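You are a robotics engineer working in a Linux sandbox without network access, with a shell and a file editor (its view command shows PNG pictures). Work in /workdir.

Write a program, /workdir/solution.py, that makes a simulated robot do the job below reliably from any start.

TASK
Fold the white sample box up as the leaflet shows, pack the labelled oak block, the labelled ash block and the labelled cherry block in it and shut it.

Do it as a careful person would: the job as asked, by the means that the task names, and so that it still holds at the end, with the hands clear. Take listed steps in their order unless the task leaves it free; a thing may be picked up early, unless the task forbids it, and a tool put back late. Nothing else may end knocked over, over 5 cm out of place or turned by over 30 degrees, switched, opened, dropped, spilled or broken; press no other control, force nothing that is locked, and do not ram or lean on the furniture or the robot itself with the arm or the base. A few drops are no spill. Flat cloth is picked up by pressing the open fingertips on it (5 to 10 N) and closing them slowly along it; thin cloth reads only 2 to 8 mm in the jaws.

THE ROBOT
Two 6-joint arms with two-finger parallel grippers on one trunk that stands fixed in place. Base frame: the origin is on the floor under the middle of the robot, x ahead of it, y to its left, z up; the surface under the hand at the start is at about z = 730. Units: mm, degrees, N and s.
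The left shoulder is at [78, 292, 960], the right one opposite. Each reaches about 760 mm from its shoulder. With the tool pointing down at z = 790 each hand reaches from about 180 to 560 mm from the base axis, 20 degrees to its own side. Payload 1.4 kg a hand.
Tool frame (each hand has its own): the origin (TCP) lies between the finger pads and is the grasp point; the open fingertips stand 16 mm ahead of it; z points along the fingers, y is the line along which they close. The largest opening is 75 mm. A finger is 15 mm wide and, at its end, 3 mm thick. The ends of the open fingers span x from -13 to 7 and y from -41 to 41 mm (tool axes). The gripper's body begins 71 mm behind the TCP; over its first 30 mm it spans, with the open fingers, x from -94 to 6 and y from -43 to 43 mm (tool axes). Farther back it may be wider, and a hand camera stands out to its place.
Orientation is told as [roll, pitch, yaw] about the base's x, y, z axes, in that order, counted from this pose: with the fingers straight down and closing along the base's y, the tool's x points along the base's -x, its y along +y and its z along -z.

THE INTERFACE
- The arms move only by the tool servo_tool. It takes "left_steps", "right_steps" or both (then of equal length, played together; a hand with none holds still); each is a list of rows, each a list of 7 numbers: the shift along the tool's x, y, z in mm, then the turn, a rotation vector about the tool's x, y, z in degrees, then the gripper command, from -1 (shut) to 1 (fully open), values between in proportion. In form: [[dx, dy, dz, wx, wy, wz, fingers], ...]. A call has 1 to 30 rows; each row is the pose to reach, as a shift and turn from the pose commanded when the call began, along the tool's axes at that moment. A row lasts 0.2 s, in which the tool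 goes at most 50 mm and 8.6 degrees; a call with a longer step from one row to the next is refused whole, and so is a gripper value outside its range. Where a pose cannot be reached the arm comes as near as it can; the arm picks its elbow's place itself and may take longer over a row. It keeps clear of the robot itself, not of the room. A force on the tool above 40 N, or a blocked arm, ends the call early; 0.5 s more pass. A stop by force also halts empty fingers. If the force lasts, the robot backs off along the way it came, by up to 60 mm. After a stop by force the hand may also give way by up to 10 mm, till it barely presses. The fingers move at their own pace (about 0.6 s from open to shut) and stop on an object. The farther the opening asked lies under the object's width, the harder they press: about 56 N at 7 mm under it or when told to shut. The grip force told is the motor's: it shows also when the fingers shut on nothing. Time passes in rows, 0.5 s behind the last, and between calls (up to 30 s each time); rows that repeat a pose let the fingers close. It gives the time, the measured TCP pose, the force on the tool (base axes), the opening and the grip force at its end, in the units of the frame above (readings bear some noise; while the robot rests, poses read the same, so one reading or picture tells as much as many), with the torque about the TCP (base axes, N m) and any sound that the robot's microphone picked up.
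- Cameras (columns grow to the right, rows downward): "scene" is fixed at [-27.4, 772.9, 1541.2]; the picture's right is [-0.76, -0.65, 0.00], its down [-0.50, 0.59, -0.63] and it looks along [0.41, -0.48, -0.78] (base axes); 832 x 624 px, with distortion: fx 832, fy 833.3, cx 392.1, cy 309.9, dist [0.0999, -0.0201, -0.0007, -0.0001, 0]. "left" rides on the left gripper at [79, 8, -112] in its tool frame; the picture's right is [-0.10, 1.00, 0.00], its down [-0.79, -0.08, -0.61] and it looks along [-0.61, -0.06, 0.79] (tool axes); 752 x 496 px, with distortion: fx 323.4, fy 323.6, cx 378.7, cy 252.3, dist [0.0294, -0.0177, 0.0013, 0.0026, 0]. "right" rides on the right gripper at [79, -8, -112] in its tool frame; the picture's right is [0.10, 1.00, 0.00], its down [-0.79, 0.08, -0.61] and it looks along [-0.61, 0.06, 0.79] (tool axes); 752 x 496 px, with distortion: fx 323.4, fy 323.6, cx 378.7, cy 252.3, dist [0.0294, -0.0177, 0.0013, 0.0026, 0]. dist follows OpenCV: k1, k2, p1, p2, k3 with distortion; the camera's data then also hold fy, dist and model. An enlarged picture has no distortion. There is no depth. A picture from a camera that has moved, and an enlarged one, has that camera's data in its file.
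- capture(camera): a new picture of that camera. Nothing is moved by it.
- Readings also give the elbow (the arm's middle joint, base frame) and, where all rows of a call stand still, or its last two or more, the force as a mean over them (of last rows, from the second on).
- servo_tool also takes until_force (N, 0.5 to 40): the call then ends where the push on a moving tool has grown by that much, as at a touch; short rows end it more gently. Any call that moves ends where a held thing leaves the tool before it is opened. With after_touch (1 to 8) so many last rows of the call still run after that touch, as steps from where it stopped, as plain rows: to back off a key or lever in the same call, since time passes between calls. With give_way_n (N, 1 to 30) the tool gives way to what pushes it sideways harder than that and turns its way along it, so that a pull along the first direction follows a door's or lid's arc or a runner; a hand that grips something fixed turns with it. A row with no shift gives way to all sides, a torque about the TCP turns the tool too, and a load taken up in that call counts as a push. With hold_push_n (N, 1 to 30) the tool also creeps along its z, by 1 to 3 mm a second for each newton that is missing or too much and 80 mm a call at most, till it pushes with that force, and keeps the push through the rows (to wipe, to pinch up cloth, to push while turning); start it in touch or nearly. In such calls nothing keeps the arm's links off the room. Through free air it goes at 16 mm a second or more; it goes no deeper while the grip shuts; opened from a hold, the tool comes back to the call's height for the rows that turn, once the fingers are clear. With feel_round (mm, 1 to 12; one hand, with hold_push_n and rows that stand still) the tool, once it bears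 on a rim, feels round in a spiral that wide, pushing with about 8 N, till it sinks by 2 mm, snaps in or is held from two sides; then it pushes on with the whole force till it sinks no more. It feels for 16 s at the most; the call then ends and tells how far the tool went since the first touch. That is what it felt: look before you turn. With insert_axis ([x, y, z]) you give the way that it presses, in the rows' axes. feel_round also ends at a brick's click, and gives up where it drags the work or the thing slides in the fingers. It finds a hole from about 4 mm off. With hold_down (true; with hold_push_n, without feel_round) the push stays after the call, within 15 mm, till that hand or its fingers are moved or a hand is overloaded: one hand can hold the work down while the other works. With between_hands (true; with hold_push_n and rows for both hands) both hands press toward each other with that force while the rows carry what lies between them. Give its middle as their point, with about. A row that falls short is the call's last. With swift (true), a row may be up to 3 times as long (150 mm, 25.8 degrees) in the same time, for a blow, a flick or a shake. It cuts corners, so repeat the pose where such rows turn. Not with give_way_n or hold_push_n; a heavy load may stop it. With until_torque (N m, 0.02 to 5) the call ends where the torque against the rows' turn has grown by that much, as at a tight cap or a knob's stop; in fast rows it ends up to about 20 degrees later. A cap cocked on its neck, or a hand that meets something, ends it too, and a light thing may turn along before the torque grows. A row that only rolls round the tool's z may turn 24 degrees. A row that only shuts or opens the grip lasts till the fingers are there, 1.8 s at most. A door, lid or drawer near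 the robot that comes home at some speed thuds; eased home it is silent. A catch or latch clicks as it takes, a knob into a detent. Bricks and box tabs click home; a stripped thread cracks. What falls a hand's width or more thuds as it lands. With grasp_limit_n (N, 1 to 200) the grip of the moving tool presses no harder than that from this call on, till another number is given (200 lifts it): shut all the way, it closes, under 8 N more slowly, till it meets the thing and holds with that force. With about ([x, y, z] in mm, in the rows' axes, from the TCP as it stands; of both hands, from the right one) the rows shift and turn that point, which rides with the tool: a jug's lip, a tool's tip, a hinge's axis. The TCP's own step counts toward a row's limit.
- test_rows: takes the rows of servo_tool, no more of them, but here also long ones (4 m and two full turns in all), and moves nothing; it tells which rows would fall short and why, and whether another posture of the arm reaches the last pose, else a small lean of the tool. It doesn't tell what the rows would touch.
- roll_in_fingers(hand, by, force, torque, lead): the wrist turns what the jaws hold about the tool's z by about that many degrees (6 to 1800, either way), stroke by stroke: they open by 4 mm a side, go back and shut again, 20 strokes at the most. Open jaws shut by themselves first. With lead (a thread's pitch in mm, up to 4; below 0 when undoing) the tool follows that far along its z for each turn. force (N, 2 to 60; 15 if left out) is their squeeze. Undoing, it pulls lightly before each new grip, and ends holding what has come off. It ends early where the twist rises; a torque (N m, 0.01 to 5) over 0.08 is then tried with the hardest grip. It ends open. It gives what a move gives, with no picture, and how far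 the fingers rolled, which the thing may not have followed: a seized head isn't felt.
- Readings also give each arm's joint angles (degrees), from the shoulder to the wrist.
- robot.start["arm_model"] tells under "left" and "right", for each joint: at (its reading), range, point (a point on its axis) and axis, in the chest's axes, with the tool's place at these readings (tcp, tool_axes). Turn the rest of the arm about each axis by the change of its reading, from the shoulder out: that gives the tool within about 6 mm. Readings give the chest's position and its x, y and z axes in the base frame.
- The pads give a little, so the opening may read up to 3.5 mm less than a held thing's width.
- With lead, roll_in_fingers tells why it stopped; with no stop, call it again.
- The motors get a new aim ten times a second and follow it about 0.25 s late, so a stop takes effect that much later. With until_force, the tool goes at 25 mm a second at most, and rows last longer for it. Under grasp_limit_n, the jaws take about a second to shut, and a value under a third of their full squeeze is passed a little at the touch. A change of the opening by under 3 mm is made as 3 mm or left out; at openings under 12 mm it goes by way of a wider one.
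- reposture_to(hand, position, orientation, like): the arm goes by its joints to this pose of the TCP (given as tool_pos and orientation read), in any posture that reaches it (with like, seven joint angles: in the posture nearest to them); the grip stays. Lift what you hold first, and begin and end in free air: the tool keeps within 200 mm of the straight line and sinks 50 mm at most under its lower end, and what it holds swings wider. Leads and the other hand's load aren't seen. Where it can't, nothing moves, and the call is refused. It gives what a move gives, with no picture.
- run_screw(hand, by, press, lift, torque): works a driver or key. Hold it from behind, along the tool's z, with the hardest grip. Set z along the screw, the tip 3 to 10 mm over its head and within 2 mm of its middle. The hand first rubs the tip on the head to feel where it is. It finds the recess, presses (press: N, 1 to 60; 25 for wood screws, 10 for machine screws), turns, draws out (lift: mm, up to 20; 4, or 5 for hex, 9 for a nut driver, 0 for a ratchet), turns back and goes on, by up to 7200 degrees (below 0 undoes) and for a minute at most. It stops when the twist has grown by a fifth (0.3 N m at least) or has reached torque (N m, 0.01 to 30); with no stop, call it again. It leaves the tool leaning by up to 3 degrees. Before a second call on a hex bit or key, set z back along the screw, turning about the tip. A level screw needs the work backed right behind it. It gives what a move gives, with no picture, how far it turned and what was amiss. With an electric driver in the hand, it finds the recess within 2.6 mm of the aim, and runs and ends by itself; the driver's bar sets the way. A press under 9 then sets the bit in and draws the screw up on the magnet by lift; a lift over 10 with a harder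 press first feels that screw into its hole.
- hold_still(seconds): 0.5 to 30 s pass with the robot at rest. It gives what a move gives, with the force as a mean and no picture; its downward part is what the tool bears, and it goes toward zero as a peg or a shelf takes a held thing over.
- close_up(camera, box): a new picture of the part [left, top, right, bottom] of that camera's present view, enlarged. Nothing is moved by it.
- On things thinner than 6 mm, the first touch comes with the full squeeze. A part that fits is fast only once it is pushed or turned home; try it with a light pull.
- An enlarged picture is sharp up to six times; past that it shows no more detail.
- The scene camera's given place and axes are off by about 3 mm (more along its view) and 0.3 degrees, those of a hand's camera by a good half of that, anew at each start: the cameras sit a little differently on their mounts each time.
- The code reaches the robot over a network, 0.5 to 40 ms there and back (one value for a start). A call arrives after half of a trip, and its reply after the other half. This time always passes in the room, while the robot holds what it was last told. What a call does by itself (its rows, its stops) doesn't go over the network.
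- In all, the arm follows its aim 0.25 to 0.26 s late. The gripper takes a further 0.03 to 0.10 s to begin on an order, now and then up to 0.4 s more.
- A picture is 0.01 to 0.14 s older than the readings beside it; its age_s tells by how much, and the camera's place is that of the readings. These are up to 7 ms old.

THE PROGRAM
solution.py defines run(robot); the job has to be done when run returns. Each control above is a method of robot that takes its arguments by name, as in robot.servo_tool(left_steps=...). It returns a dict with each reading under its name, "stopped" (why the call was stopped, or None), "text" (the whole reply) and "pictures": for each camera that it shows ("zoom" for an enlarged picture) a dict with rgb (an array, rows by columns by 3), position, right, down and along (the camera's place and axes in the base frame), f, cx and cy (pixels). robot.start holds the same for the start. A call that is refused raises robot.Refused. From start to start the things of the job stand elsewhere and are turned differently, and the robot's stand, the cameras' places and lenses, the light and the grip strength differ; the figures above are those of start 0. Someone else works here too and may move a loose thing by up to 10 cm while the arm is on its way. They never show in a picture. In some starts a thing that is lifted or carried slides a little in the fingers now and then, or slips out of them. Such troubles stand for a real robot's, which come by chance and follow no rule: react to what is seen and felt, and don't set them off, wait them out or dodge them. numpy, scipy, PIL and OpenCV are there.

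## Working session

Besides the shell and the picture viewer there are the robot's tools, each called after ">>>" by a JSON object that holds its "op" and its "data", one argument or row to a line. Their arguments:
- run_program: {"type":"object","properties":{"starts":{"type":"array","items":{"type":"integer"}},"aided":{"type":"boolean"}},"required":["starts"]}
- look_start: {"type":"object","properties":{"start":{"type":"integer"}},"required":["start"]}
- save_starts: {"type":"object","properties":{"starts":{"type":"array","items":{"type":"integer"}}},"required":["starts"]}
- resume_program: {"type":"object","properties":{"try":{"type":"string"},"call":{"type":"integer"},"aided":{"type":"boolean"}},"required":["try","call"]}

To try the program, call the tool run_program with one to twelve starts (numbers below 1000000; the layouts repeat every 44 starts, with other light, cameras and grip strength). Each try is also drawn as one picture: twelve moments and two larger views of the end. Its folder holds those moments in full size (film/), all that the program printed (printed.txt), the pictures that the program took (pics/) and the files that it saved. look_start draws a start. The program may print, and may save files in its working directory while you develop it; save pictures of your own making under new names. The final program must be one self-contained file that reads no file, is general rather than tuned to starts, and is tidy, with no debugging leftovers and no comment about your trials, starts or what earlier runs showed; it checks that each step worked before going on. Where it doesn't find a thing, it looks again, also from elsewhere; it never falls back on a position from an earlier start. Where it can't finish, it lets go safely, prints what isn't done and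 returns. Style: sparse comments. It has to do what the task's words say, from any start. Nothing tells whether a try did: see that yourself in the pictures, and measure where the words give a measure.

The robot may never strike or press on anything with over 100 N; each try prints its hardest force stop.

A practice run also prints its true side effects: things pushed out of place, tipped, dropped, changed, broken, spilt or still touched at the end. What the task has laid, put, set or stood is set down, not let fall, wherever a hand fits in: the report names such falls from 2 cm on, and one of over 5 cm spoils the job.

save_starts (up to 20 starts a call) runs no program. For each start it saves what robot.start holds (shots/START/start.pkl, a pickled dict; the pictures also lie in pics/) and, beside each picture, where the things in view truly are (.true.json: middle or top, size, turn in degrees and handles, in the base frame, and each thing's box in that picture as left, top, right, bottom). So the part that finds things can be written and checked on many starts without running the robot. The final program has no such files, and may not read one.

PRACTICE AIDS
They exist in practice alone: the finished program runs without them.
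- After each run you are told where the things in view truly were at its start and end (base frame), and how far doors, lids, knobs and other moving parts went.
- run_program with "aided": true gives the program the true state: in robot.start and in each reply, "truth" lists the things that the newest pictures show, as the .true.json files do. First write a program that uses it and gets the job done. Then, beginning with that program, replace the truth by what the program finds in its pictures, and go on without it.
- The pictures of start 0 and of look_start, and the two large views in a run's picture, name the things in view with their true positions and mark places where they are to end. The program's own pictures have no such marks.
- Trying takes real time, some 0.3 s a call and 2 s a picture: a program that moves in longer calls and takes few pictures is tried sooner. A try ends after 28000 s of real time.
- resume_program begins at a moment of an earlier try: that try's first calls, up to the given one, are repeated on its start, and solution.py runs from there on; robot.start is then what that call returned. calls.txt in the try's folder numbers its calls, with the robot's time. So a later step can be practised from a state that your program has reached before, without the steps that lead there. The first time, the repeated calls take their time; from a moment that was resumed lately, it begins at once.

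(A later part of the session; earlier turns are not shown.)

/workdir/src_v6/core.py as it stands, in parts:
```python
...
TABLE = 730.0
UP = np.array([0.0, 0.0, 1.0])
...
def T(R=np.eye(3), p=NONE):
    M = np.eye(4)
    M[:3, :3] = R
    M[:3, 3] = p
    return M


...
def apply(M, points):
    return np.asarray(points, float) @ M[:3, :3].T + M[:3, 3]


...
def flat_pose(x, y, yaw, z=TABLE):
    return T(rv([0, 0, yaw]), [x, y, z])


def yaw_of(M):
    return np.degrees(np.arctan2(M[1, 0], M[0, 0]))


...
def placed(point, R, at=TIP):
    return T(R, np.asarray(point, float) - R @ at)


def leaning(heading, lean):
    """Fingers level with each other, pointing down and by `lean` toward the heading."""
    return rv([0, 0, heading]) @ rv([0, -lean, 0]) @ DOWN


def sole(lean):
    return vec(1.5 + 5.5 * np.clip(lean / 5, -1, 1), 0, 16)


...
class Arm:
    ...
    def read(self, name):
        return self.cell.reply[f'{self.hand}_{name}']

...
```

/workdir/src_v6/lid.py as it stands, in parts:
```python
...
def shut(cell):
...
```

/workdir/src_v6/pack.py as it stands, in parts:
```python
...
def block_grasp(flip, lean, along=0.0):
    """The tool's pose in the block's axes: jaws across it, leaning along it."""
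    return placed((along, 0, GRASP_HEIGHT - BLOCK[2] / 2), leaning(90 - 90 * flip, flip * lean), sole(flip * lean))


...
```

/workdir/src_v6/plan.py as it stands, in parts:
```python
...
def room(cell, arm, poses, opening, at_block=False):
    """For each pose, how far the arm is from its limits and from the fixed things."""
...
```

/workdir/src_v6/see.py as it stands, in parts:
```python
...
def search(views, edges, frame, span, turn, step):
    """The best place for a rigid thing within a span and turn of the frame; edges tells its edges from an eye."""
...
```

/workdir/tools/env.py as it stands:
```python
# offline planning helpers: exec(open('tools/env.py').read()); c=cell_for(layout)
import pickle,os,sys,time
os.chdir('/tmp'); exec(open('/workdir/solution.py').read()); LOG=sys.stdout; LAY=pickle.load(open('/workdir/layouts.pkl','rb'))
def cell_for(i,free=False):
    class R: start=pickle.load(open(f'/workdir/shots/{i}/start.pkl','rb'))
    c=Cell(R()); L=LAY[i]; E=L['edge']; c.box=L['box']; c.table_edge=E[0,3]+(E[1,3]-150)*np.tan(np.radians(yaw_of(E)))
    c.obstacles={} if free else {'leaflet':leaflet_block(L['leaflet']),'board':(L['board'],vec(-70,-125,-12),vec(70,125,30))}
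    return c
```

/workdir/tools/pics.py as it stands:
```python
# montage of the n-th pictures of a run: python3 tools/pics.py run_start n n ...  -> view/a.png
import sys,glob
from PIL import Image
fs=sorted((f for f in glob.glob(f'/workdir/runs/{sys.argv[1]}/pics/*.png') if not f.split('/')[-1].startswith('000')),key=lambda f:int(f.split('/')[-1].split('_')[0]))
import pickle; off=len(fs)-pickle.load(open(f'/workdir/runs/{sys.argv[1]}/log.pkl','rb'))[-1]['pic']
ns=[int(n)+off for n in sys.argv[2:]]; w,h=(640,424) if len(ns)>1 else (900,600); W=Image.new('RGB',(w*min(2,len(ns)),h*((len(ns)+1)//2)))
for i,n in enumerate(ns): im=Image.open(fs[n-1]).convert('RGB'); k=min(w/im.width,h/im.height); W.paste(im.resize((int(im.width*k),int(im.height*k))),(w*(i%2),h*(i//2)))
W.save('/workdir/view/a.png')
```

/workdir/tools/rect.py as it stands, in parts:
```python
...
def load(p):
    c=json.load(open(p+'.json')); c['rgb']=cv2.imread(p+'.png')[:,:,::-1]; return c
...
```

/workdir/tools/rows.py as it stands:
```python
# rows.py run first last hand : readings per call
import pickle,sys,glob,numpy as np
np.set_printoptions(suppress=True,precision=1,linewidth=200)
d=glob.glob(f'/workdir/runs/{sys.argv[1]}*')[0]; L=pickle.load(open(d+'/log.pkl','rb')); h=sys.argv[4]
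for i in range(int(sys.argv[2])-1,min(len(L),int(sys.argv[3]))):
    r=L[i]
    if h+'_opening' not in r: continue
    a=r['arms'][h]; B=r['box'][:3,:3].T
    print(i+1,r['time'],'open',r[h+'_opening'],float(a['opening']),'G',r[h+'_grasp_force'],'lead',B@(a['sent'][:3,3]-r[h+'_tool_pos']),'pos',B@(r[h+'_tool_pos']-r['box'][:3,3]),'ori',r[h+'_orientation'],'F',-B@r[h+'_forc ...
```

```bash
cd /workdir; awk '$1>=407 && $1<=454' runs/089_start11/log.txt | grep -E "stood|deep|bent|check" | cut -c1-200; awk '$1>=508 && $1<=585' runs/089_start11/log.txt | grep -v -E "step|glance|touch" | cut -c1-170; echo; for s in 3 5 8 14 16 19 23 41 10 26 34; do echo "$s: $(grep -E ' bent ' runs/089_start$s/log.txt | sed -E 's/.* p[0-9]+ //; s/(side|fe)[+-]=[0-9]+ ?//g' | tr '\n' ';') $(grep -E 'DO (Roll|Reroll)' runs/089_start$s/log.txt | sed -E 's/.*DO (Re)?(Roll|roll) front (l|r)[a-z]+ (\[[^]]*\]).*/\1\3\4/' | tr '\n' ' ') wipes $(grep -c ' wipe ' runs/089_start$s/log.txt) hard $(grep -c ' hard ' runs/089_start$s/log.txt) ridge $(grep -c ' ridge ' runs/089_start$s/log.txt) stroked $(grep -c ' stroked ' runs/089_start$s/log.txt)"; done
```

```text
407 check p117 t731 sup 706 0.95 err [ 2.2 -5.5 -1.4] inner~9.4+-6.5 | top=0 inner=11 box(402, 134, 1, 0) 
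438    stood g 2.2 47.0 [-7.2 70.6] [-9.4 70.7] p126 front=94 fe-=106 inner=-4 fe+=106
443    deep g 2.6 19.9 [16.8 53.7] [14.2 54. ] p127 front=70 top=4 fe-=83 inner=11 fe+=84
445    bent g 2.6 20.2 [46.9 25.2] [44.4 24.7] p128 front=24 top=15 fe-=76 inner=62 fe+=76
454 check p131 t795 sup 685 0.94 err [ 2.3 -5.9 -0.9] front~36.5+-1.0 inner~38.0+-5.9 | front=38 top=4 inner=33 
508 check p146 t908 sup 575 0.95 err [ 1.9 -4.7 -1.4] side+~82.1+-0.6 side-~82.9+-0.3 |  box(393, 130, 20, 0) 
508 DO Roll front right [-40.0, 1.0, 20.0, 12.0] score 16 hold [-25.  65.] [ 0.  0. -1.] -16.0 hold [ 72.  -82.5] [-0.3 -0.2 -0.9] -26.0 at [395. 125.  19.]
538    wipe 0 g 52.8 0.0 [22.7 50.4] [-29.   60.9] p157 top=14 fe-=106 inner=60 fe+=108
540    wipe 0 g 49.6 0.1 [18.2 47.8] [-30.4  58. ] p158 top=16 inner=66
542    wipe 3 g 46.7 0.1 [15.3 46. ] [-30.3  55.7] p159 
544    wipe 6 g 43.5 0.1 [12.4 44.6] [-30.1  53.6] p160 inner=70
546    wipe 9 g 40.6 0.1 [10.1 43.9] [-29.6  52.3] p161 side-=79
548    wipe 12 g 37.8 0.8 [ 7.6 43. ] [-29.4  50.9] p162 top=18 inner=72
550    wipe 12 g 34.6 0.1 [ 3.9 43.2] [-30.   50.6] p163 
552    wipe 12 g 34.6 0.7 [ 3.6 43.7] [-30.2  51.1] p164 side+=80
554    wipe 12 g 34.6 0.8 [ 3.5 44.1] [-30.3  51.5] p165 
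556    wipe 12 g 34.6 0.6 [ 5.  42.8] [-28.8  50.1] p166 
558    wipe 12 g 34.6 0.8 [ 3.7 42.6] [-30.1  50.1] p167 top=20
560    wipe 12 g 34.6 0.2 [ 3.7 42.2] [-30.1  49.6] p168 side-=81
562    wipe 12 g 34.6 0.2 [ 4.  41.7] [-29.9  48.9] p169 
564    wipe 12 g 34.6 0.4 [ 4.1 41.7] [-29.8  48.9] p170 top=22 inner=74
566    hard g 0.0 44.3 [-8.7 55.4] [-8.7 55.4] p171 top=18 fe-=95 side+=82 inner=71 fe+=95
570   !! stopped in row 5 (right hand): the arm was blocked (hand on something outsi 
570 TROUBLE the right arm was stopped
571    peek p172 front=86 top=11 fe-=89 inner=60 fe+=89 box(391, 136, 20, 0)
585 check p175 t974 sup 672 0.85 err [ 4.  -4.7 -1.1] front~71.0+-1.0 inner~28.2+-5.9 | front=53 fe-=81 inner=49 fe+=82 box(373, 199, 17, 0) BAD front:71/53 inner:28/59
585 -- ck
585    searched 73 15 (array([360., 200.]), 36)
585   carry left side+ (35, -1, 0) 26 1.0

3: front=20 inner=48 top=33 ; r[-40.0, 1.0, 20.0, 12.0]  wipes 11 hard 4 ridge 4 stroked 8
5: front=29 top=57 inner=17 ; r[-40.0, 1.0, 20.0, 12.0]  wipes 8 hard 2 ridge 2 stroked 4
8: inner=91 front=1 top=12 ; r[-40.0, 1.0, 20.0, 12.0]  wipes 9 hard 1 ridge 1 stroked 0
14: front=25 top=38 inner=38 ; r[-40.0, 1.0, 20.0, 12.0]  wipes 14 hard 1 ridge 1 stroked 0
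16: front=20 top=51 inner=31 ; r[-40.0, 1.0, 20.0, 12.0] r[-40.0, 1.0, 20.0, 12.0]  wipes 13 hard 1 ridge 1 stroked 2
19: front=23 top=32 inner=46 ; r[-40.0, 1.0, 20.0, 12.0]  wipes 13 hard 1 ridge 1 stroked 0
23: front=39 top=50 inner=16 ; r[-40.0, 1.0, 20.0, 12.0]  wipes 9 hard 1 ridge 1 stroked 2
41: front=29 top=60 inner=15 ; r[-40.0, 1.0, 20.0, 12.0]  wipes 8 hard 1 ridge 1 stroked 2
10: front=23 top=54 inner=26 ; r[-40.0, 1.0, 20.0, 12.0]  wipes 9 hard 1 ridge 1 stroked 0
26: front=0 top=10 inner=93 ; r[-40.0, 1.0, 20.0, 12.0]  wipes 14 hard 1 ridge 1 stroked 0
34: front=19 top=58 inner=26 ; r[-20.0, 1.0, 20.0, 12.0]  wipes 7 hard 1 ridge 1 stroked 2
```

```bash
cd /workdir; for s in 11 8 26 19 3 14 23 16 10 5 34 41; do echo "$s $(grep -m1 'DO Raise' runs/089_start$s/log.txt | cut -d' ' -f5-9) $(awk '/DO Raise/{f++} f==1' runs/089_start$s/log.txt | grep -E ' (grasp|stood|deep|bent) ' | sed -n 2,5p | sed -E 's/^[0-9]+ +//; s/ g [0-9.]+ [0-9.]+//; s/\] \[[^]]*\] p[0-9]+/]/; s/(side|fe)[+-]=[0-9]+ ?//g; s/box.*//; s/front/f/; s/top/t/; s/inner/i/' | tr '\n' ';')"; done; python3 tools/rows.py 089_start11 436 445 right | cut -c1-170
```

```text
11 right [0.0, 1.0, 10.0, 14.0] grasp [31.5 61.4] f=59 t=-3 i=4 ;stood [-7.2 70.6] f=94 i=-4 ;deep [16.8 53.7] f=70 t=4 i=11 ;bent [46.9 25.2] f=24 t=15 i=62 ;
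8 right [15.0, -1.0, -10.0, 14.0] grasp [-6.5 93. ] i=0 f=94 t=-3 ;stood [-19.2  87.5] i=12 t=6 ;deep [11.4 71.9] i=4 f=79 t=2 ;bent [52.  18.9] i=91 f=1 t=12 ;
26 right [0.0, -1.0, -10.0, 14.0] grasp [-9.1 92.3] f=94 t=-1 i=4 ;stood [-21.6  90.3] t=6 i=16 ;deep [ 4.2 80.5] f=90 t=-1 i=-6 ;bent [51.3 27.6] f=0 t=10 i=93 ;
19 right [0.0, 1.0, 0.0, 14.0] grasp [35.1 52.5] f=52 t=0 i=9 ;stood [-0.7 64.5] f=88 t=-2 i=3 ;deep [17.8 53. ] f=70 t=3 i=13 ;bent [48.  25.5] f=23 t=32 i=46 ;
3 right [-15.0, 1.0, 10.0, 14.0] grasp [34.7 59. ] f=50 i=10 t=1 ;stood [13.2 68.3] f=62 i=21 t=8 ;deep [23.7 47.7] f=55 i=24 ;bent [43.1 23.2] f=20 i=48 t=33 ;
14 right [-15.0, -1.0, 0.0, 14.0] grasp [-4.1 87.2] f=99 t=-2 i=-19 ;stood [-12.9  86.8] f=102 i=-13 ;deep [10.1 55.6] f=76 t=4 i=5 ;bent [43.9 26.6] f=25 t=38 i=38 ;
23 right [-15.0, 1.0, 10.0, 14.0] grasp [35.7 48.9] f=49 t=1 i=12 ;stood [-4.2 63.5] f=90 t=-3 i=2 ;deep [12.2 45.7] f=77 t=5 i=5 ;bent [38.3 31.2] f=39 t=50 i=16 ;
16 right [0.0, 1.0, 0.0, 14.0] grasp [32.6 46.8] f=50 t=1 i=10 ;stood [ 4.9 60. ] f=79 ;deep [17.6 49.6] f=67 t=7 i=14 ;bent [45.1 22.1] f=20 t=51 i=31 ;
10 right [-15.0, 1.0, 10.0, 14.0] grasp [31.7 50.1] f=55 t=-1 i=8;stood [-0.2 62.2] f=88 t=-3 i=4 ;deep [15.9 51. ] f=73 t=4 i=10 ;bent [45.7 23.8] f=23 t=54 i=26 ;
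5 right [0.0, 1.0, 0.0, 14.0] grasp [32.  50.7] f=54 t=0 i=7 ;stood [ 1.7 62.6] f=85 i=5 ;deep [13.8 46.6] f=74 t=7 i=7 ;bent [42.1 26. ] f=29 t=57 i=17 ;
34 right [0.0, 1.0, 10.0, 14.0] grasp [32.5 51.5] f=53 t=0 i=7;stood [-2.3 64.8] f=90 i=1 ;deep [18.3 51. ] f=69 t=7 i=11 ;bent [46.7 22.4] f=19 t=58 i=26 ;
41 right [-15.0, 1.0, 10.0, 14.0] grasp [37.5 51.1] f=47 t=2 i=13 ;stood [-4.9 66.5] f=91 t=-2 i=0 ;deep [13.8 47.6] f=74 t=7 i=5 ;bent [41.6 25.4] f=29 t=60 i=15 ;
436 768.1 open 2.2 0.0 G 47.4 lead [-14.4  20.3 -35.3] pos [  8.1 -64.3  89. ] ori [3.2, -15.4, 3.4] F [  3.7  12.1 -10.7] {}
437 771.6 open 2.2 0.0 G 47.0 lead [-14.4  20.2 -35.4] pos [  8.1 -64.2  89.1] ori [3.2, -15.5, 3.4] F [  2.8  10.2 -10.2] {}
439 773.2 open 2.2 0.0 G 46.7 lead [-3.  12.  -2.7] pos [  9.7 -72.4  91.7] ori [6.8, -15.8, 2.5] F [-10.5  -7.1  -3.5] {}
440 775.0 open 14.4 14.0 G 1.0 lead [ -5.4   8.5 -14.9] pos [  6.2 -68.   74.3] ori [6.2, -14.8, 2.1] F [-1.7  1.4 -4. ] {}
441 776.5 open 2.2 0.0 G 57.8 lead [ -5.6   9.8 -14.5] pos [  6.4 -69.3  73.9] ori [5.7, -14.9, 2.5] F [-3.3  0.8 -6.8] {}
442 778.1 open 2.6 0.0 G 19.9 lead [-5.   1.2 -4.2] pos [  8.7 -89.1  71.4] ori [4.6, -15.0, 2.6] F [-6.9 -6.6 -3.1] {}
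444 783.3 open 2.6 0.0 G 20.2 lead [-11.6   1.  -22. ] pos [   7.8 -114.4   41.7] ori [-12.4, -13.4, 6.1] F [ 3.3  6.7 -5.9] {}
```

```bash
cd /workdir; awk '/DO Raise/{f++} f==1' runs/089_start8/log.txt | head -14 | cut -c1-170; n=$(awk '/DO Raise/{f++} f==1' runs/089_start8/log.txt | grep -m1 lifted | cut -d' ' -f1); python3 tools/rows.py 089_start8 $((n-2)) $((n+16)) right | cut -c1-150;  python3 tools/pics.py 089_start8 $(awk '/DO Raise/{f++} f==1' runs/089_start8/log.txt | grep -E ' (lifted|grasp) ' | sed -n 2,3p | sed -E 's/.* p([0-9]+) .*/\1/')
```

```text
396 DO Raise front right [15.0, -1.0, -10.0, 14.0] score 9 hold [25. 50.] [ 0.5 -0.5 -0.7] -14.0 at [338. 249.  -9.]
401   glance p118 [1.4 0.6 0. ] sup 82 0.84
405    touch left -3.5 0.3
409   glance p120 [-3.6 -2.  -0. ] sup 58 0.92
413    touch right 2.8 -6.2
414    edge g 30.0 2.8 [93.3  1.3] [64.3  8.8] 
416    up g 14.1 1.3 [68.  53.4] [54.3 57. ] p121 inner=34 front=15 top=13 box(327, 256, -8, 0)
418    grasp g 2.2 50.9 [58.1 57.3] [56.  57.8] p122 inner=43 top=15
420    lifted g 1.9 50.8 [44.5 78.8] [42.7 79.2] p123 inner=25 front=44 top=7 fe-=76 side-=80 fe+=74 side+=77
423    grasp g 7.0 50.8 [-6.5 93. ] [-12.   97.3] p124 inner=0 front=94 top=-3 fe-=107 side-=76 fe+=105
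429    stood g 5.2 51.1 [-19.2  87.5] [-24.4  88.1] p125 inner=12 top=6 side-=74 fe+=108 side+=75
434    deep g 2.6 16.3 [11.4 71.9] [ 8.8 72.2] p126 inner=4 front=79 top=2 fe-=86 side-=72 fe+=86 side+=72
436    bent g 2.6 16.6 [52.  18.9] [49.5 18.3] p127 inner=91 front=1 top=12 fe-=76 fe+=74
445 check p130 t782 sup 576 0.85 err [12.6 -8.1 -1. ] front~23.3+-0.8 inner~54.7+-5.5 | inner=49 front=27 top=3 
419 743.1 open 1.9 0.0 G 50.8 lead [ 2.7 25.4 15.7] pos [  -1.1 -134.5  100.5] ori [-18.1, 7.0, 162.1] F [1.6 8.5 1.6] {}
421 745.7 open 15.5 14.0 G 7.5 lead [ -2.6  -4.5 -19.6] pos [  5.8 -92.3 106.4] ori [-41.3, 5.7, 160.6] F [ 2.5  2.3 -7.6] {}
422 747.0 open 7.0 0.0 G 50.8 lead [ -2.7  -8.2 -27.7] pos [  5.9 -88.6 114.5] ori [-42.6, 6.0, 160.7] F [ 2.9  4.2 -9.9] {}
424 748.0 open 5.2 0.0 G 50.8 lead [ -2.3  -0.5 -21.9] pos [  4.  -87.2 116.1] ori [-34.3, 7.4, 161.1] F [ 2.9  9.4 -7.2] {}
425 749.7 open 5.2 0.0 G 51.2 lead [ -8.5 -16.7 -52.7] pos [  4.7 -81.1 114.3] ori [-26.8, 8.2, 161.2] F [  3.5  10.  -13.6] {}
426 750.6 open 5.2 0.0 G 51.6 lead [ -9.7 -13.9 -55.1] pos [  4.3 -72.7 113.8] ori [-18.8, 9.6, 162.3] F [  4.5  11.7 -11.8] {}
427 751.6 open 5.2 0.0 G 51.4 lead [-11.  -11.  -59.5] pos [  3.9 -65.  112.2] ori [-11.1, 10.9, 163.4] F [  5.6  14.8 -12.8] {}
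428 755.1 open 5.2 0.0 G 51.1 lead [-10.9 -11.2 -59.8] pos [  3.9 -64.8 112.5] ori [-11.0, 10.9, 163.4] F [  4.1   8.1 -12.2] {}
430 756.9 open 3.7 0.0 G 51.3 lead [ -4.3   7.7 -19.5] pos [  5.1 -77.4 118.3] ori [-14.2, 11.0, 162.5] F [ 0.6 -5.6 -7. ] {}
431 758.6 open 14.1 14.0 G 2.8 lead [ -4.6   3.5 -28.4] pos [  0.  -74.4  96.1] ori [-12.7, 9.8, 163.1] F [ 2.7  4.2 -8. ] {}
432 764.6 open 3.3 0.0 G 10.4 lead [ -5.2   9.7 -27.6] pos [  0.7 -80.7  95.3] ori [-11.2, 10.2, 163.0] F [ 1.2  4.4 -9.2] {}
433 766.1 open 2.6 0.0 G 16.3 lead [ -1.7  -1.1 -21.4] pos [  2.4 -97.8  94.7] ori [-10.0, 10.3, 162.6] F [ 1.  -3.4 -7. ] {}
435 771.3 open 2.6 0.0 G 16.6 lead [ -6.3   2.4 -18.6] pos [  -0.5 -130.1   41.3] ori [10.0, 11.2, 166.3] F [ 1.5  9.9 -4.8] {}
```

View /workdir/view/a.png

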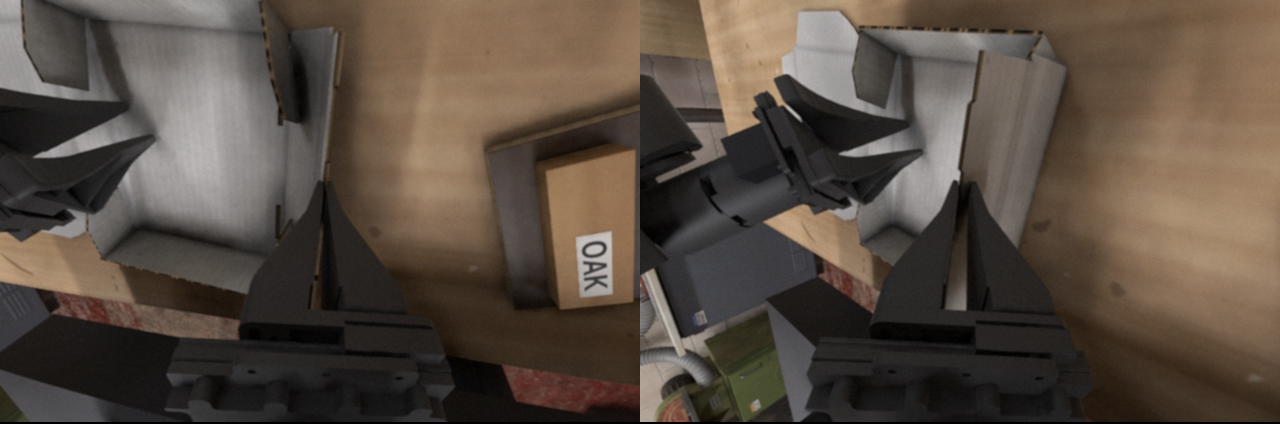

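```bash
cd /workdir
python3 - <<'E'
import pickle,re,numpy as np
np.set_printoptions(suppress=True,precision=0,linewidth=200)
for s in (5,41,16,26,34,14):
    log=open(f'runs/089_start{s}/log.txt').read(); L=pickle.load(open(f'runs/089_start{s}/log.pkl','rb'))
    def at(n):
        o={}
        for r in L[:n]:
            if r['kind'].startswith(('capture','close')):
                for t in r.get('truth') or []:
                    if 'block' in t['name'] or 'board' in t['name']: o[t['name'].replace('labelled ','')[:5]]=np.array([*t['centre'][:2],t['yaw']])
        return o
    print(s,at(60))
    P=[(int(m[1]),m[0]) for m in re.finditer(r'^(\d+) (pack .*|== shut.*)',log,re.M)]
    for (n,l),(n2,_) in zip(P,P[1:]):
        sh=re.search(r'^%d +(shift.*|relay.*)'%n+r'(\n%d +shift.*)?'%n,log,re.M); a,b=at(n),at(n2)
        if sh and 'shift' in sh[0]: print('   ',l[:30],sh[0].split('\n')[-1][4:],{k:b[k]-a[k] for k in a if np.abs(b[k]-a[k]).max()>1})
E
grep -A8 -m1 "DO Roll" runs/089_start16/log.txt | cut -c1-140; grep -E "!!|TROUBLE" runs/089_start{3,5,16,14,19,23,10,26,34,8,41}/log.txt | grep -v -E "click|short by" | cut -c10-150 | head -24
```

```text
5 {'oak b': array([ 519., -283., -100.]), 'ash b': array([ 597., -298., -100.]), 'cherr': array([ 676., -312., -100.])}
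    880 pack 2 1 cherry -73 u 3 [    shift [-63.   54.5   0. ] {'cherr': array([-14.,  11.,   0.]), 'order': array([-15.,  12.,   0.])}
    900 pack 2 1 cherry -57 u 3 [    shift [-70.8  13.3   0. ] {'cherr': array([-16.,   2.,  -1.]), 'order': array([-16.,   3.,  -1.])}
    919 pack 2 1 cherry -39 u 3 [    shift [-78.5 -28.    0. ] {'cherr': array([-11.,  -4.,  -1.]), 'order': array([-12.,  -3.,  -1.])}
    938 pack 2 1 cherry -28 u 3 [    shift [-70.8  13.3   0. ] {'cherr': array([-16.,   1.,  -1.]), 'order': array([-17.,   2.,  -1.])}
    956 pack 2 1 cherry -10 u 3 [    shift [-70.8  13.3   0. ] {'cherr': array([-69.,  13.,   1.])}
41 {'oak b': array([ 520., -187.,  -61.]), 'ash b': array([ 590., -148.,  -61.]), 'cherr': array([ 660., -110.,  -61.]), 'order': array([ 590., -148.,  -61.])}
    817 pack 2 1 cherry -68 u 2 [    shift [-44.2 -70.7   0. ] {'cherr': array([ -5., -22.,  -3.]), 'order': array([ -8., -19.,  -3.])}
    837 pack 2 1 cherry -62 u 2 [    shift [-83.3   3.6   0. ] {'cherr': array([-12.,   1.,   0.]), 'order': array([-12.,   0.,   0.])}
    860 pack 2 1 cherry -52 u 4 [    shift [-63.7 -33.5   0. ] {'cherr': array([-8., -5.,  0.]), 'order': array([-9., -4.,  0.])}
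    881 pack 2 1 cherry -43 u 0 [    shift [-83.3   3.6   0. ] {'cherr': array([-29.,   1.,   1.]), 'order': array([-27.,  -1.,   1.])}
    901 pack 2 1 cherry -16 u 1 [    shift [-63.7 -33.5   0. ] {'cherr': array([-62., -30.,   1.])}
16 {'oak b': array([ 493., -286.,  -83.]), 'ash b': array([ 572., -276.,  -83.]), 'cherr': array([ 652., -266.,  -83.])}
    933 pack 2 1 cherry -62 u 1 [    shift [-71.3 -10.2   0. ] {'cherr': array([-10.,  -1.,   0.]), 'order': array([-11.,  -1.,   0.])}
    951 pack 2 1 cherry -53 u 1 [    shift [-71.3 -10.2   0. ] {'cherr': array([-14.,  -2.,   0.]), 'order': array([-16.,  -2.,   0.])}
    971 pack 2 1 cherry -40 u 1 [    shift [-71.3 -10.2   0. ] {'cherr': array([-67.,  -7.,  -1.])}
26 {'oak b': array([675., -79., 159.]), 'ash b': array([ 647., -154.,  159.]), 'cherr': array([ 619., -228.,  159.]), 'order': array([ 647., -154.,  159.])}
34 {'oak b': array([ 445., -156.,  -92.]), 'ash b': array([ 525., -159.,  -92.]), 'cherr': array([ 605., -161.,  -92.])}
    901 pack 2 1 cherry -3 u 4 [ 0   shift [-72.    1.6   0. ] {'cherr': array([-65.,   0.,  -2.])}
14 {'oak b': array([567., -89., 105.]), 'ash b': array([ 490., -110.,  105.]), 'cherr': array([ 413., -131.,  105.]), 'order': array([ 490., -110.,  105.])}
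    992 pack 2 1 oak -3 u 4 [ 0.7    shift [-34.9  -8.7   0. ] {'oak b': array([-26.,  -8.,  -1.])}
519 DO Roll front right [-40.0, 1.0, 20.0, 12.0] score 14 hold [ 0. 65.] [ 0.  0. -1.] -16.0 hold [ 72.  -82.5] [-0.3 -0.2 -0.9] -24.0 at [4
524   glance p153 [-2.3  0.2 -0.2] sup 64 0.99
528    touch left 0.7 0.7
532   glance p155 [ 0.6 -1.2 -0.2] sup 83 0.75
538    step [-0.2  0.4  0.7] g 13.8 0.0 [81.1 43.3] [67.6 46.1] p156 front=24
540    step [-0.3  1.  -0.2] g 13.8 0.0 [59.2 56.4] [45.8 59.3] p157 side-=80 fe-=72 front=35 top=31 inner=20
542    step [-0.5  1.5 -0.9] g 13.8 0.1 [43.8 64. ] [30.3 66.8] p158 side-=77 fe-=75 front=46 top=34 side+=79 fe+=77
544    step [-1.   2.  -1.7] g 25.6 0.1 [34.6 66.7] [ 9.6 72. ] p159 fe-=81 front=62 top=36 inner=22 side+=77 fe+=81
546    step [-1.2  2.4 -2.7] g 44.5 0.0 [32.2 61.1] [-11.3  70.5] p160 fe-=85 front=76 top=40 inner=24 fe+=86
start3/log.txt:542   !! stopped in row 3 (right hand): the held thing left the tool; the commanded  
start3/log.txt:545   !! stopped in row 4 (right hand): the held thing left the tool; the commanded  
start3/log.txt:575   !! stopped in row 22 (right hand): the held thing left the tool; the commanded 
start3/log.txt:719   !! stopped in row 23 (left hand): the held thing left the tool; the commanded  
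start3/log.txt:766   !! stopped in row 16 (left hand): the force on the tool passed its limit at 40 
start3/log.txt:766 TROUBLE the left arm was stopped
start3/log.txt:768   !! stopped in row 1 (left hand): the held thing left the tool; the commanded p 
start3/log.txt:788   !! stopped in row 15 (left hand): the held thing left the tool; the commanded  
start3/log.txt:789   !! stopped in row 11 (left hand): the held thing left the tool; the commanded  
start3/log.txt:894   !! stopped in row 4 (right hand): the held thing left the tool; the commanded  
start3/log.txt:894 TROUBLE the right arm was stopped
start5/log.txt:80   !! stopped in row 20 (left hand): the held thing left the tool; the commanded  
start5/log.txt:526   !! stopped in row 4 (right hand): the held thing left the tool; the commanded  
start5/log.txt:578   !! stopped in row 22 (left hand): the held thing left the tool; the commanded  
start5/log.txt:579   !! stopped in row 5 (left hand): the held thing left the tool; the commanded p 
start5/log.txt:781   !! stopped in row 6 (right hand): the held thing left the tool; the commanded  
start5/log.txt:781 TROUBLE the right arm was stopped
start5/log.txt:803   !! stopped in row 6 (right hand): the held thing left the tool; the commanded  
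start5/log.txt:803 TROUBLE the right arm was stopped
start5/log.txt:1066   !! stopped in row 3 (left hand): the force on the tool passed its limit at 43  
start5/log.txt:1066 TROUBLE the left arm was stopped
start5/log.txt:1177 TROUBLE the box has moved
start16/log.txt:569   !! stopped in row 1 (right hand): the force on the tool passed its limit at 58 
start16/log.txt:569 TROUBLE the right arm was stopped
```

```bash
cd /workdir; python3 - <<'E'
import pickle,numpy as np
np.set_printoptions(suppress=True,precision=1,linewidth=200)
def show(s,a,b,h='right'):
    L=pickle.load(open(f'runs/089_start{s}/log.pkl','rb'))
    for d in L[a-1:b]:
        if d['kind'].startswith('servo'):
            t=[x for x in d.get('truth') or [] if 'block' in x['name']]
            print(s,d['n'],d[h+'_tool_pos'],d[h+'_orientation'],'lead',d['arms'][h]['sent'][:3,3]-d[h+'_tool_pos'],'F',d[h+'_force'],d[h+'_opening'],d[h+'_grasp_force'],(d['stopped'] or '')[:150])
show(5,882,889); show(5,958,964); show(5,779,783); show(3,893,895)
E
awk '$1>=770 && $1<=830' runs/089_start5/log.txt | grep -E "blocks|pack|peek" | cut -c1-150; python3 tools/pics.py 089_start5 $(awk '$1>=781 && $1<=805' runs/089_start5/log.txt | grep peek | sed -E 's/.* p([0-9]+).*/\1/')
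```

```text
5 884 [664.3, -307.6, 783.8] [-3.7, -48.5, 3.7] lead [ -3.   -0.3 -10.3] F [-1.0, -0.3, 2.2] 49.0 0.1 
5 885 [664.2, -307.5, 783.2] [-3.8, -48.6, 3.7] lead [-3.5 -1.  -9.8] F [6.6, -0.2, -0.1] 49.0 0.1 
5 886 [664.5, -308.2, 784.0] [-3.8, -48.9, 3.7] lead [ 1.9 -0.7 10.4] F [5.2, 0.1, -2.9] 49.0 0.1 
5 887 [663.1, -309.1, 774.3] [-4.0, -48.7, 3.7] lead [-35.1   0.7 -48.5] F [4.6, -0.2, 6.0] 49.0 0.2 
5 888 [586.0, -252.6, 758.1] [-3.4, -45.0, 3.7] lead [-24.6   6.9 -19. ] F [5.6, -0.9, 1.2] 49.0 0.0 
5 889 [602.0, -253.5, 810.9] [-3.6, -48.9, 3.0] lead [ 4.5  0.3 12.7] F [-0.3, -1.2, -2.8] 49.0 0.0 
5 960 [610.3, -297.8, 784.5] [-3.4, -40.9, 3.7] lead [ -3.7   2.5 -10.8] F [1.3, 0.5, 1.8] 49.0 0.1 
5 961 [609.8, -297.1, 774.9] [-3.3, -40.7, 3.7] lead [-32.2   1.8 -40.5] F [2.6, 0.2, 7.7] 49.0 0.3 
5 962 [538.4, -285.0, 775.1] [-3.3, -40.3, 3.8] lead [-42.    1.6 -30.3] F [6.0, -0.8, 3.3] 49.0 0.0 
5 963 [540.2, -286.1, 811.6] [-3.6, -40.9, 3.7] lead [ 5.2  1.6 10.6] F [2.8, -0.8, -4.3] 49.0 0.0 
5 964 [321.4, 110.1, 936.5] [21.7, -23.5, -17.8] lead [ 2.1  0.7 11.1] F [-0.2, -1.1, -3.4] 49.0 0.1 
5 779 [520.3, -282.0, 762.4] [-1.3, -22.3, 82.2] lead [ 7.1 -1.  12.9] F [0.9, 0.3, -1.9] 65.4 0.1 
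5 780 [522.1, -281.9, 765.7] [-1.8, -22.4, 82.3] lead [ 5.3 -1.1  9.6] F [2.0, -0.5, 0.8] 41.2 35.6 
5 781 [506.3, -199.3, 827.3] [-2.2, -22.6, 80.0] lead [-43.7 263.1  -3.7] F [0.5, 0.1, 0.1] 0.0 4.1 stopped in row 6 (right hand): the held thing left the tool; the commanded pose is now the measured one
3 893 [401.6, -97.5, 756.7] [-1.8, -26.4, 71.8] lead [4.5 1.5 7.8] F [0.2, 0.9, -0.3] 41.4 35.7 
3 894 [406.9, -77.2, 837.0] [-2.9, -27.4, 73.9] lead [ 14.1 208.6  -4. ] F [1.5, -0.4, 0.6] 0.0 3.9 stopped in row 4 (right hand): the held thing left the tool; the commanded pose is now the measured one
772   blocks p232 oak oak [-3.1  2.9  0. ] 0 m2 ; ash ash [-4.4  3.8  0. ] 0 m3 ;
782    peek p233 
791   blocks p237
794   blocks p238 oak oak [-2.6  1.9  0. ] 0 m2 ; ash ash [-2.9  2.3  0. ] -1 m3 ; cherry cherry [-4.8  1.8  0. ] -1 m3 ;
794 pack 0 3 oak 42 u 53 [ 0.4  0.  -0.9] [-0.1  0.  13. ]
797   blocks p239 oak oak [-2.7  1.5  0. ] 0 m2 ;
804    peek p240 
813   blocks p244
816   blocks p245 oak oak [-1.8  0.3  0. ] 0 m2 ; ash ash [-2.8  1.5  0. ] -1 m3 ; cherry cherry [-4.7  0.9  0. ] -1 m3 ;
816 pack 0 3 oak 45 u 53 [ 0.4  0.  -0.9] [-0.1  0.  13. ]
819   blocks p246 oak oak [-2.2  0.7  0. ] 0 m2 ;
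829    peek p247 
```

View /workdir/view/a.png

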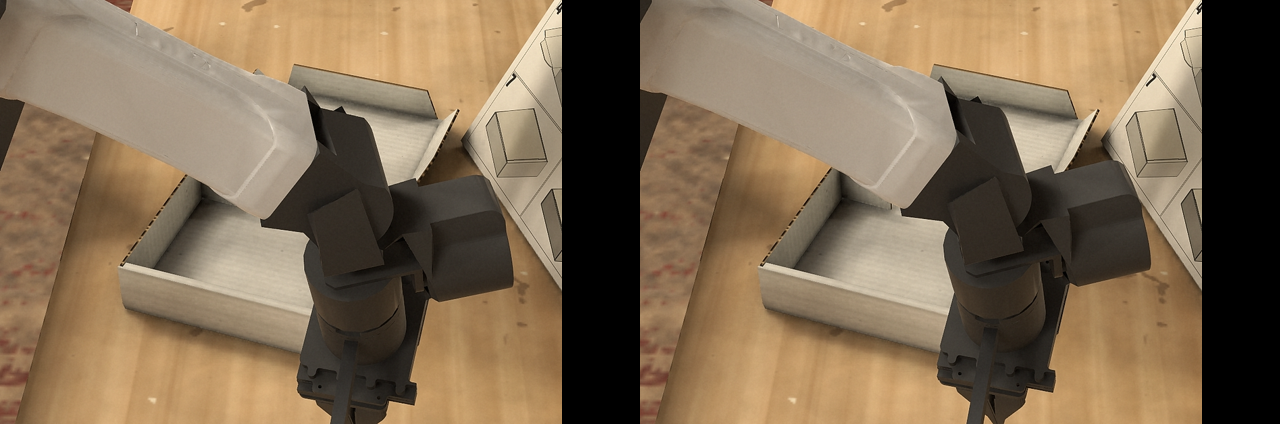

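```bash
cd /workdir; cat > /tmp/far.py <<'E'
exec(open('/workdir/tools/env.py').read())
print(LAY[5].keys())
for i in range(44):
    c=cell_for(i); arm=c.arms['right']; L=LAY[i]
    Bs=L['blocks'].values() if isinstance(L['blocks'],dict) else L['blocks']
    for B in Bs:
        d=np.linalg.norm(B[:2,3]-(78,-292))
        if d<520: continue
        B=flat_pose(*B[:2,3],yaw_of(B),TABLE+21)
        def grasp(alongs,leans,yaws=(0,)):
            P=np.array([T(p=UP*h)@B@flat_pose(0,0,s,0)@T(p=(a,0,0))@flat_pose(0,0,y,0)@block_grasp(f,l,0) for s in (0,180) for f in (1,-1) for l in leans for a in alongs for y in yaws for h in (0,40)])
            return room(c,arm,P,60.,at_block=True).reshape(-1,2).min(1).max()
        def top(spots,lean,dz=0):
            P=np.array([T(p=UP*h)@placed(apply(B,(u,v,9+dz)),leaning(hd,l),sole(l)) for u,v in spots for hd in range(-180,180,10) for l in range(lean,15,-8) for h in (0,25)])
            return room(c,arm,P,16.,at_block=True).reshape(-1,2).min(1).max()
        print(i,B[:2,3].round(),round(yaw_of(B)),'d%.0f'%d,'grasp25 %.0f'%grasp((0,25,-25),range(-48,49,12)),'grasp45 %.0f'%grasp((45,-45),range(-48,49,6)),'+yaw %.0f'%grasp((45,-45),range(-48,49,6),(-15,15)),
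          'top40c %.0f'%top([(0,0)],40),'top40near %.0f'%top([(u,v) for u in(-35,0,35) for v in (-12,12)],40),'top56c %.0f'%top([(0,0)],56))
E
python3 /tmp/far.py
```

```text
dict_keys(['box', 'leaflet', 'edge', 'board', 'blocks'])
5 [ 676. -312.] -100 d598 grasp25 -75 grasp45 -74 +yaw -20 top40c 41 top40near 56 top56c 73
14 [567. -89.] 105 d529 grasp25 -14 grasp45 -11 +yaw 36 top40c 107 top40near 122 top56c 134
16 [ 652. -266.] -83 d575 grasp25 -62 grasp45 -61 +yaw -13 top40c 64 top40near 77 top56c 96
17 [ 742. -149.] 66 d679 grasp25 -46 grasp45 -41 +yaw -24 top40c -41 top40near -11 top56c 19
17 [ 669. -116.] 66 d617 grasp25 7 grasp45 15 +yaw 48 top40c 21 top40near 52 top56c 67
17 [596. -84.] 66 d558 grasp25 77 grasp45 87 +yaw 96 top40c 79 top40near 112 top56c 111
21 [ 611. -147.] -44 d552 grasp25 36 grasp45 39 +yaw 80 top40c 84 top40near 112 top56c 117
24 [ 601. -213.] -34 d529 grasp25 93 grasp45 102 +yaw 117 top40c 108 top40near 142 top56c 134
24 [ 645. -146.] -34 d585 grasp25 38 grasp45 46 +yaw 79 top40c 51 top40near 83 top56c 84
25 [ 628. -269.] -130 d550 grasp25 78 grasp45 87 +yaw 99 top40c 88 top40near 120 top56c 120
26 [675. -79.] 159 d634 grasp25 12 grasp45 24 +yaw 49 top40c 4 top40near 38 top56c 64
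26 [ 647. -154.] 159 d585 grasp25 72 grasp45 86 +yaw 93 top40c 52 top40near 87 top56c 84
26 [ 619. -228.] 159 d545 grasp25 93 grasp45 117 +yaw 117 top40c 93 top40near 129 top56c 125
31 [ 616. -332.] -153 d539 grasp25 93 grasp45 117 +yaw 117 top40c 99 top40near 135 top56c 132
34 [ 605. -161.] -92 d543 grasp25 -3 grasp45 -3 +yaw 40 top40c 94 top40near 114 top56c 126
40 [ 601. -213.] -24 d529 grasp25 93 grasp45 117 +yaw 120 top40c 108 top40near 144 top56c 134
40 [ 634. -140.] -24 d576 grasp25 71 grasp45 82 +yaw 93 top40c 60 top40near 95 top56c 93
40 [667. -67.] -24 d631 grasp25 4 grasp45 15 +yaw 44 top40c 7 top40near 40 top56c 67
41 [ 590. -148.] -61 d532 grasp25 -1 grasp45 -1 +yaw 45 top40c 105 top40near 123 top56c 134
41 [ 660. -110.] -61 d610 grasp25 -81 grasp45 -81 +yaw -24 top40c 27 top40near 45 top56c 67
```

```bash
cd /workdir; awk '$1>=556 && $1<=600' runs/089_start16/log.txt | grep -v -E "glance|touch|step" | cut -c1-170 | head -14; python3 tools/rows.py 089_start16 565 570 right | cut -c1-150; awk '$1>=752 && $1<=775' runs/089_start3/log.txt | cut -c1-150;  python3 tools/rows.py 089_start3 763 767 left | cut -c1-150; awk '$1>=555 && $1<=640' runs/089_start3/log.txt | grep -E "hard|held|ridge|stroked|click|open" | sed -E 's/(side)[+-]=[0-9]+ ?//g' | cut -c1-130
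```

```text
556    wipe 6 g 44.5 0.1 [10.3 43.1] [-33.1  52.8] p165 side-=81 inner=41 side+=81
558    wipe 3 g 38.7 0.0 [ 4.  41.8] [-33.8  50.3] p166 side-=83 top=50 side+=83
560    wipe 6 g 34.6 0.2 [ 0.4 41.6] [-33.3  49.2] p167 inner=44
562    wipe 9 g 34.6 0.2 [ 1.3 40.4] [-32.5  47.7] p168 inner=47
564    wipe 12 g 31.7 0.8 [-1.4 39.4] [-32.5  45.7] p169 side-=85 fe-=104 top=48 inner=54 fe+=102
566    wipe 12 g 31.7 0.4 [-0.5 38.4] [-31.6  44.3] p170 top=46 inner=59 side+=85
568    wipe 12 g 31.7 0.2 [-0.5 38.2] [-31.7  43.5] p171 fe-=102 inner=64 fe+=100
569   !! stopped in row 1 (right hand): the force on the tool passed its limit at 58 
569 TROUBLE the right arm was stopped
570    peek p172 side-=88 fe-=89 front=88 top=81 inner=75 side+=88 fe+=89 box(412, 95, 26, 0)
584 check p175 t946 sup 612 0.90 err [-7.   5.4  1.2] front~51.0+-0.8 inner~87.2+-4.1 | side-=82 fe-=81 front=52 top=44 inner=42 side+=83 fe+=82 box(405, 103, 25, 0) 
584 -- ck
584 DO Roll front right [-40.0, 1.0, 20.0, 12.0] score 12 hold [ 0. 65.] [ 0.  0. -1.] -16.0 hold [ 72.  -82.5] [-0.3 -0.2 -0.9] -25.0 at [398. 108.  26.]
565 929.2 open 31.7 31.43553647288413 G 0.4 lead [-68.  -16.2 -70. ] pos [-36.3 -81.9  58.8] ori [10.7, -19.7, 22.6] F [  2.3   4.8 -21.5] {}
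567 930.0 open 31.7 30.607925275882778 G 0.2 lead [-68.4 -16.1 -70.7] pos [-36.3 -82.   58.3] ori [9.5, -20.0, 22.9] F [  2.4   4.1 -22.7] {}
569 930.9 open 29.4 30.08754506567345 G 3.5 lead [-53.2 -18.9 -33.7] pos [-51.8 -79.2  20.5] ori [7.5, -16.7, 24.4] F [ 0.2  0.4 -0.5] {}
755 check p227 t1301 sup 478 0.86 err [-2.3 -1.  -1.1] tuck~27.6+-1.0 | tuck=27 
755 -- ck
755 DO Nip tuck left [0.0, -1.0, 0.0, 0.0] score 27 at [435. 131.   8.]
759   glance p229 [ 0.5 -0.7 -0.2] sup 72 0.95
763    touch left 0.4 1.0
766   !! stopped in row 16 (left hand): the force on the tool passed its limit at 40 
766 TROUBLE the left arm was stopped
767    peek p230 tuck=40 box(437, 129, 8, 0)
768   !! stopped in row 1 (left hand): the held thing left the tool; the commanded p 
763 1312.0 open 72.0 74.0 G 0.1 lead [ -8.1  -2.5 -28.4] pos [ -5.3 304.9  16.9] ori [-2.8, 1.4, 8.8] F [ -0.    1.3 -14. ] {}
764 1312.8 open 72.0 74.0 G 0.2 lead [ -0.3   4.1 -16.3] pos [ -4.9 305.   17.4] ori [-2.1, 1.3, 8.7] F [-6.  -2.5 -7.8] {}
765 1313.9 open 65.2 65.0 G 2.2 lead [  1.   -0.7 -16.4] pos [ -4.9 302.5  17.3] ori [-2.5, 1.3, 8.8] F [-2.4 -1.7 -7.9] {}
766 1317.6 open 23.2 13.0 G 4.5 lead [-2.3 -4.4 11.9] pos [ -3.1 314.7  23.8] ori [-5.3, 0.8, 9.2] F [-0.1 -0.2 -1.3] {}
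558    held g 8.4 50.5 [1.1 7. ] [-7.3  6.9] p170  box(415, 156, 28, 0)
561    ridge g 8.3 50.3 [1.9 6.6] [-6.4  6.5] p171 inner=121 top=59
563    stroked g 8.4 50.3 [0.6 3.3] [-7.8  3.3] p172 
565    stroked g 14.4 0.1 [-0.3 11.9] [-14.7  11.8] p173 inner=105 top=70
568    hard g 8.4 51.1 [-0.8 14.8] [-9.2 14.8] p174 inner=111 box(415, 158, 28, 1)
571    held g 9.0 8.5 [ 0.7 12.6] [-8.3 12.6] p175 inner=118 top=62 box(415, 156, 28, 0)
575   !! stopped in row 22 (right hand): the held thing left the tool; the commanded 
577    ridge g 8.8 21.5 [ 0.7 12.3] [-8.1 12.2] p176 inner=109 top=71
579    stroked g 8.8 20.9 [0.6 8.6] [-8.2  8.6] p177 
581    stroked g 14.1 1.9 [ 0.2 13.7] [-13.9  13.7] p178 top=64
584    hard g 8.7 24.0 [ 1.1 16.4] [-7.6 16.4] p179 inner=115 box(420, 158, 27, 1)
587    held g 9.2 5.4 [ 1.2 15.9] [-8.  15.9] p180 
592    ridge g 9.1 5.0 [ 1.6 16.4] [-7.5 16.4] p181 
594    stroked g 9.1 5.3 [1.1 5.2] [-8.   5.2] p182 
596    stroked g 14.3 1.6 [-0.8 16.1] [-15.1  16.2] p183 inner=113 top=60 box(420, 158, 27, 3)
599    hard g 8.4 50.9 [ 0.9 16. ] [-7.5 16. ] p184 inner=118 top=62 box(423, 159, 27, 0)
602    held g 8.4 50.8 [ 1.7 12.2] [-6.7 12.2] p185  box(421, 157, 27, 0)
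607    ridge g 8.4 51.3 [ 4.  11.1] [-4.4 11.1] p186  box(417, 153, 27, 1)
609    stroked g 8.4 51.1 [2.8 4.8] [-5.6  4.8] p187 
610   !!  click, click
611    stroked g 14.4 0.0 [ 2.4 12.9] [-12.   12.9] p188 inner=90 top=90 
615    open g 24.4 0.0 [ 9.7 13.3] [-14.7  13.3] p189 
```

```bash
cd /workdir; cat > tools/wipes.py <<'E'
# wipes.py run : per wipe  extra:height(front,top,inner|ears|sides)
import sys,re,glob
for d in sorted(glob.glob(f'/workdir/runs/{sys.argv[1]}_start*')):
    a={}; out=[]
    for l in open(d+'/log.txt'):
        a.update({k:int(v) for k,v in re.findall(r'(\w+[+-]?)=(-?\d+)',l)})
        if 'DO Roll' in l: out.append('\n'+d[-2:]+' rest f%d t%d i%d e%d s%d:'%(a.get('front',0),a.get('top',0),a.get('inner',0),a['fe+'],min(a['side+'],a['side-']))); k=0
        m=re.search(r'wipe (\d+) g.*\] \[ *(\S+) +(\S+) *\]',l)
        if m:
            k+=1
            if k%2 or int(m[1])>5: out.append(' %s:%.0f,%.0f(f%d t%d i%d e%d s%d)'%(m[1],float(m[2]),float(m[3]),a['front'],a['top'],a['inner'],max(a['fe+'],a['fe-']),min(a['side+'],a['side-'])) if k<8 else ' %s:%.0f'%(m[1],float(m[3])))
    print(''.join(out).lstrip('\n'))
E
python3 tools/wipes.py 089
```

```text
10 rest f39 t28 i14 e76 s78: 0:-28,64(f92 t38 i26 e100 s77) 1:-29,58(f92 t45 i32 e100 s79) 2:-30,51(f92 t52 i42 e102 s82) 2:-30,45(f92 t54 i55 e98 s83) 2:13
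11 rest f38 t4 i33 e78 s82: 0:-29,61(f92 t14 i60 e108 s77) 3:-30,56(f92 t16 i66 e108 s77) 6:-30,54(f92 t16 i70 e108 s77) 9:-30,52(f92 t16 i70 e108 s78) 12:-29,51(f92 t18 i72 e108 s78) 12:-30,51(f92 t18 i72 e108 s78) 12:51 12:52 12:50 12:50 12:50 12:49 12:49
11 rest f53 t11 i49 e82 s81: 0:-31,68(f57 t15 i74 e82 s77) 1:-4,37(f21 t18 i99 e76 s79)
14 rest f40 t18 i18 e80 s81: 0:-27,66(f92 t28 i33 e98 s77) 3:-30,60(f92 t31 i41 e98 s79) 0:-31,53(f92 t37 i51 e98 s80) 6:-30,45(f92 t33 i75 e94 s81) 1:38 2:33 2:27
16 rest f15 t26 i17 e75 s83: 0:-33,61(f92 t40 i30 e104 s77) 3:-33,57(f92 t44 i36 e106 s79) 6:-33,53(f92 t44 i41 e106 s81) 3:-34,50(f92 t50 i41 e106 s83) 6:-33,49(f92 t50 i44 e106 s83) 9:-32,48(f92 t50 i47 e106 s83) 12:46 12:44 12:44
16 rest f52 t44 i42 e82 s82: 0:-33,38(f87 t63 i60 e90 s85) 0:-17,17(f89 t80 i85 e90 s88)
19 rest f39 t14 i23 e76 s83: 0:-25,64(f92 t24 i42 e96 s78) 1:-27,59(f92 t26 i55 e96 s78) 2:-27,52(f92 t29 i64 e96 s80) 8:-26,46(f92 t29 i82 e95 s82) 2:40 2:25 0:14
23 rest f43 t25 i10 e80 s82: 0:-27,66(f92 t33 i30 e98 s79) 3:-28,59(f92 t35 i40 e98 s79) 0:-30,53(f92 t48 i43 e98 s81) 6:-29,42(f92 t46 i73 e94 s83) 1:3
26 rest f14 t4 i51 e73 s83: 0:-24,61(f91 t8 i75 e94 s77) 1:-24,56(f91 t11 i81 e94 s78) 7:-23,50(f91 t11 i90 e94 s79) 1:-32,44(f91 t13 i100 e92 s80) 2:37 8:30 7:20
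t3 rest f30 t15 i24 e74 s83: 0:-29,67(f92 t24 i41 e95 s78) 1:-31,62(f92 t24 i48 e95 s78) 2:-32,54(f92 t31 i62 e95 s79) 2:-31,50(f92 t31 i75 e95 s80) 2:43 2:8
34 rest f33 t30 i12 e76 s82: 0:-29,62(f92 t41 i27 e101 s78) 1:-31,55(f92 t49 i34 e103 s80) 0:-31,51(f92 t56 i37 e103 s84) 6:-32,19(f88 t89 i55 e90 s89)
41 rest f39 t31 i9 e78 s82: 0:-25,63(f92 t40 i27 e100 s79) 1:-27,57(f92 t48 i32 e100 s81) 2:-28,52(f92 t58 i38 e102 s83) 8:-28,19(f88 t97 i51 e90 s90)
t5 rest f39 t30 i11 e78 s82: 0:-29,62(f92 t39 i30 e101 s79) 3:-29,56(f92 t43 i39 e103 s79) 4:-30,51(f92 t53 i42 e103 s84) 7:-29,46(f92 t53 i56 e100 s84) 3:-32,25(f90 t80 i59 e93 s88)
t8 rest f15 t3 i49 e74 s83: 0:-31,58(f90 t7 i75 e94 s77) 0:-32,51(f90 t9 i85 e94 s78) 6:-30,42(f90 t12 i97 e94 s79) 6:-30,39(f90 t15 i103 e92 s81) 9:35 4:10
```

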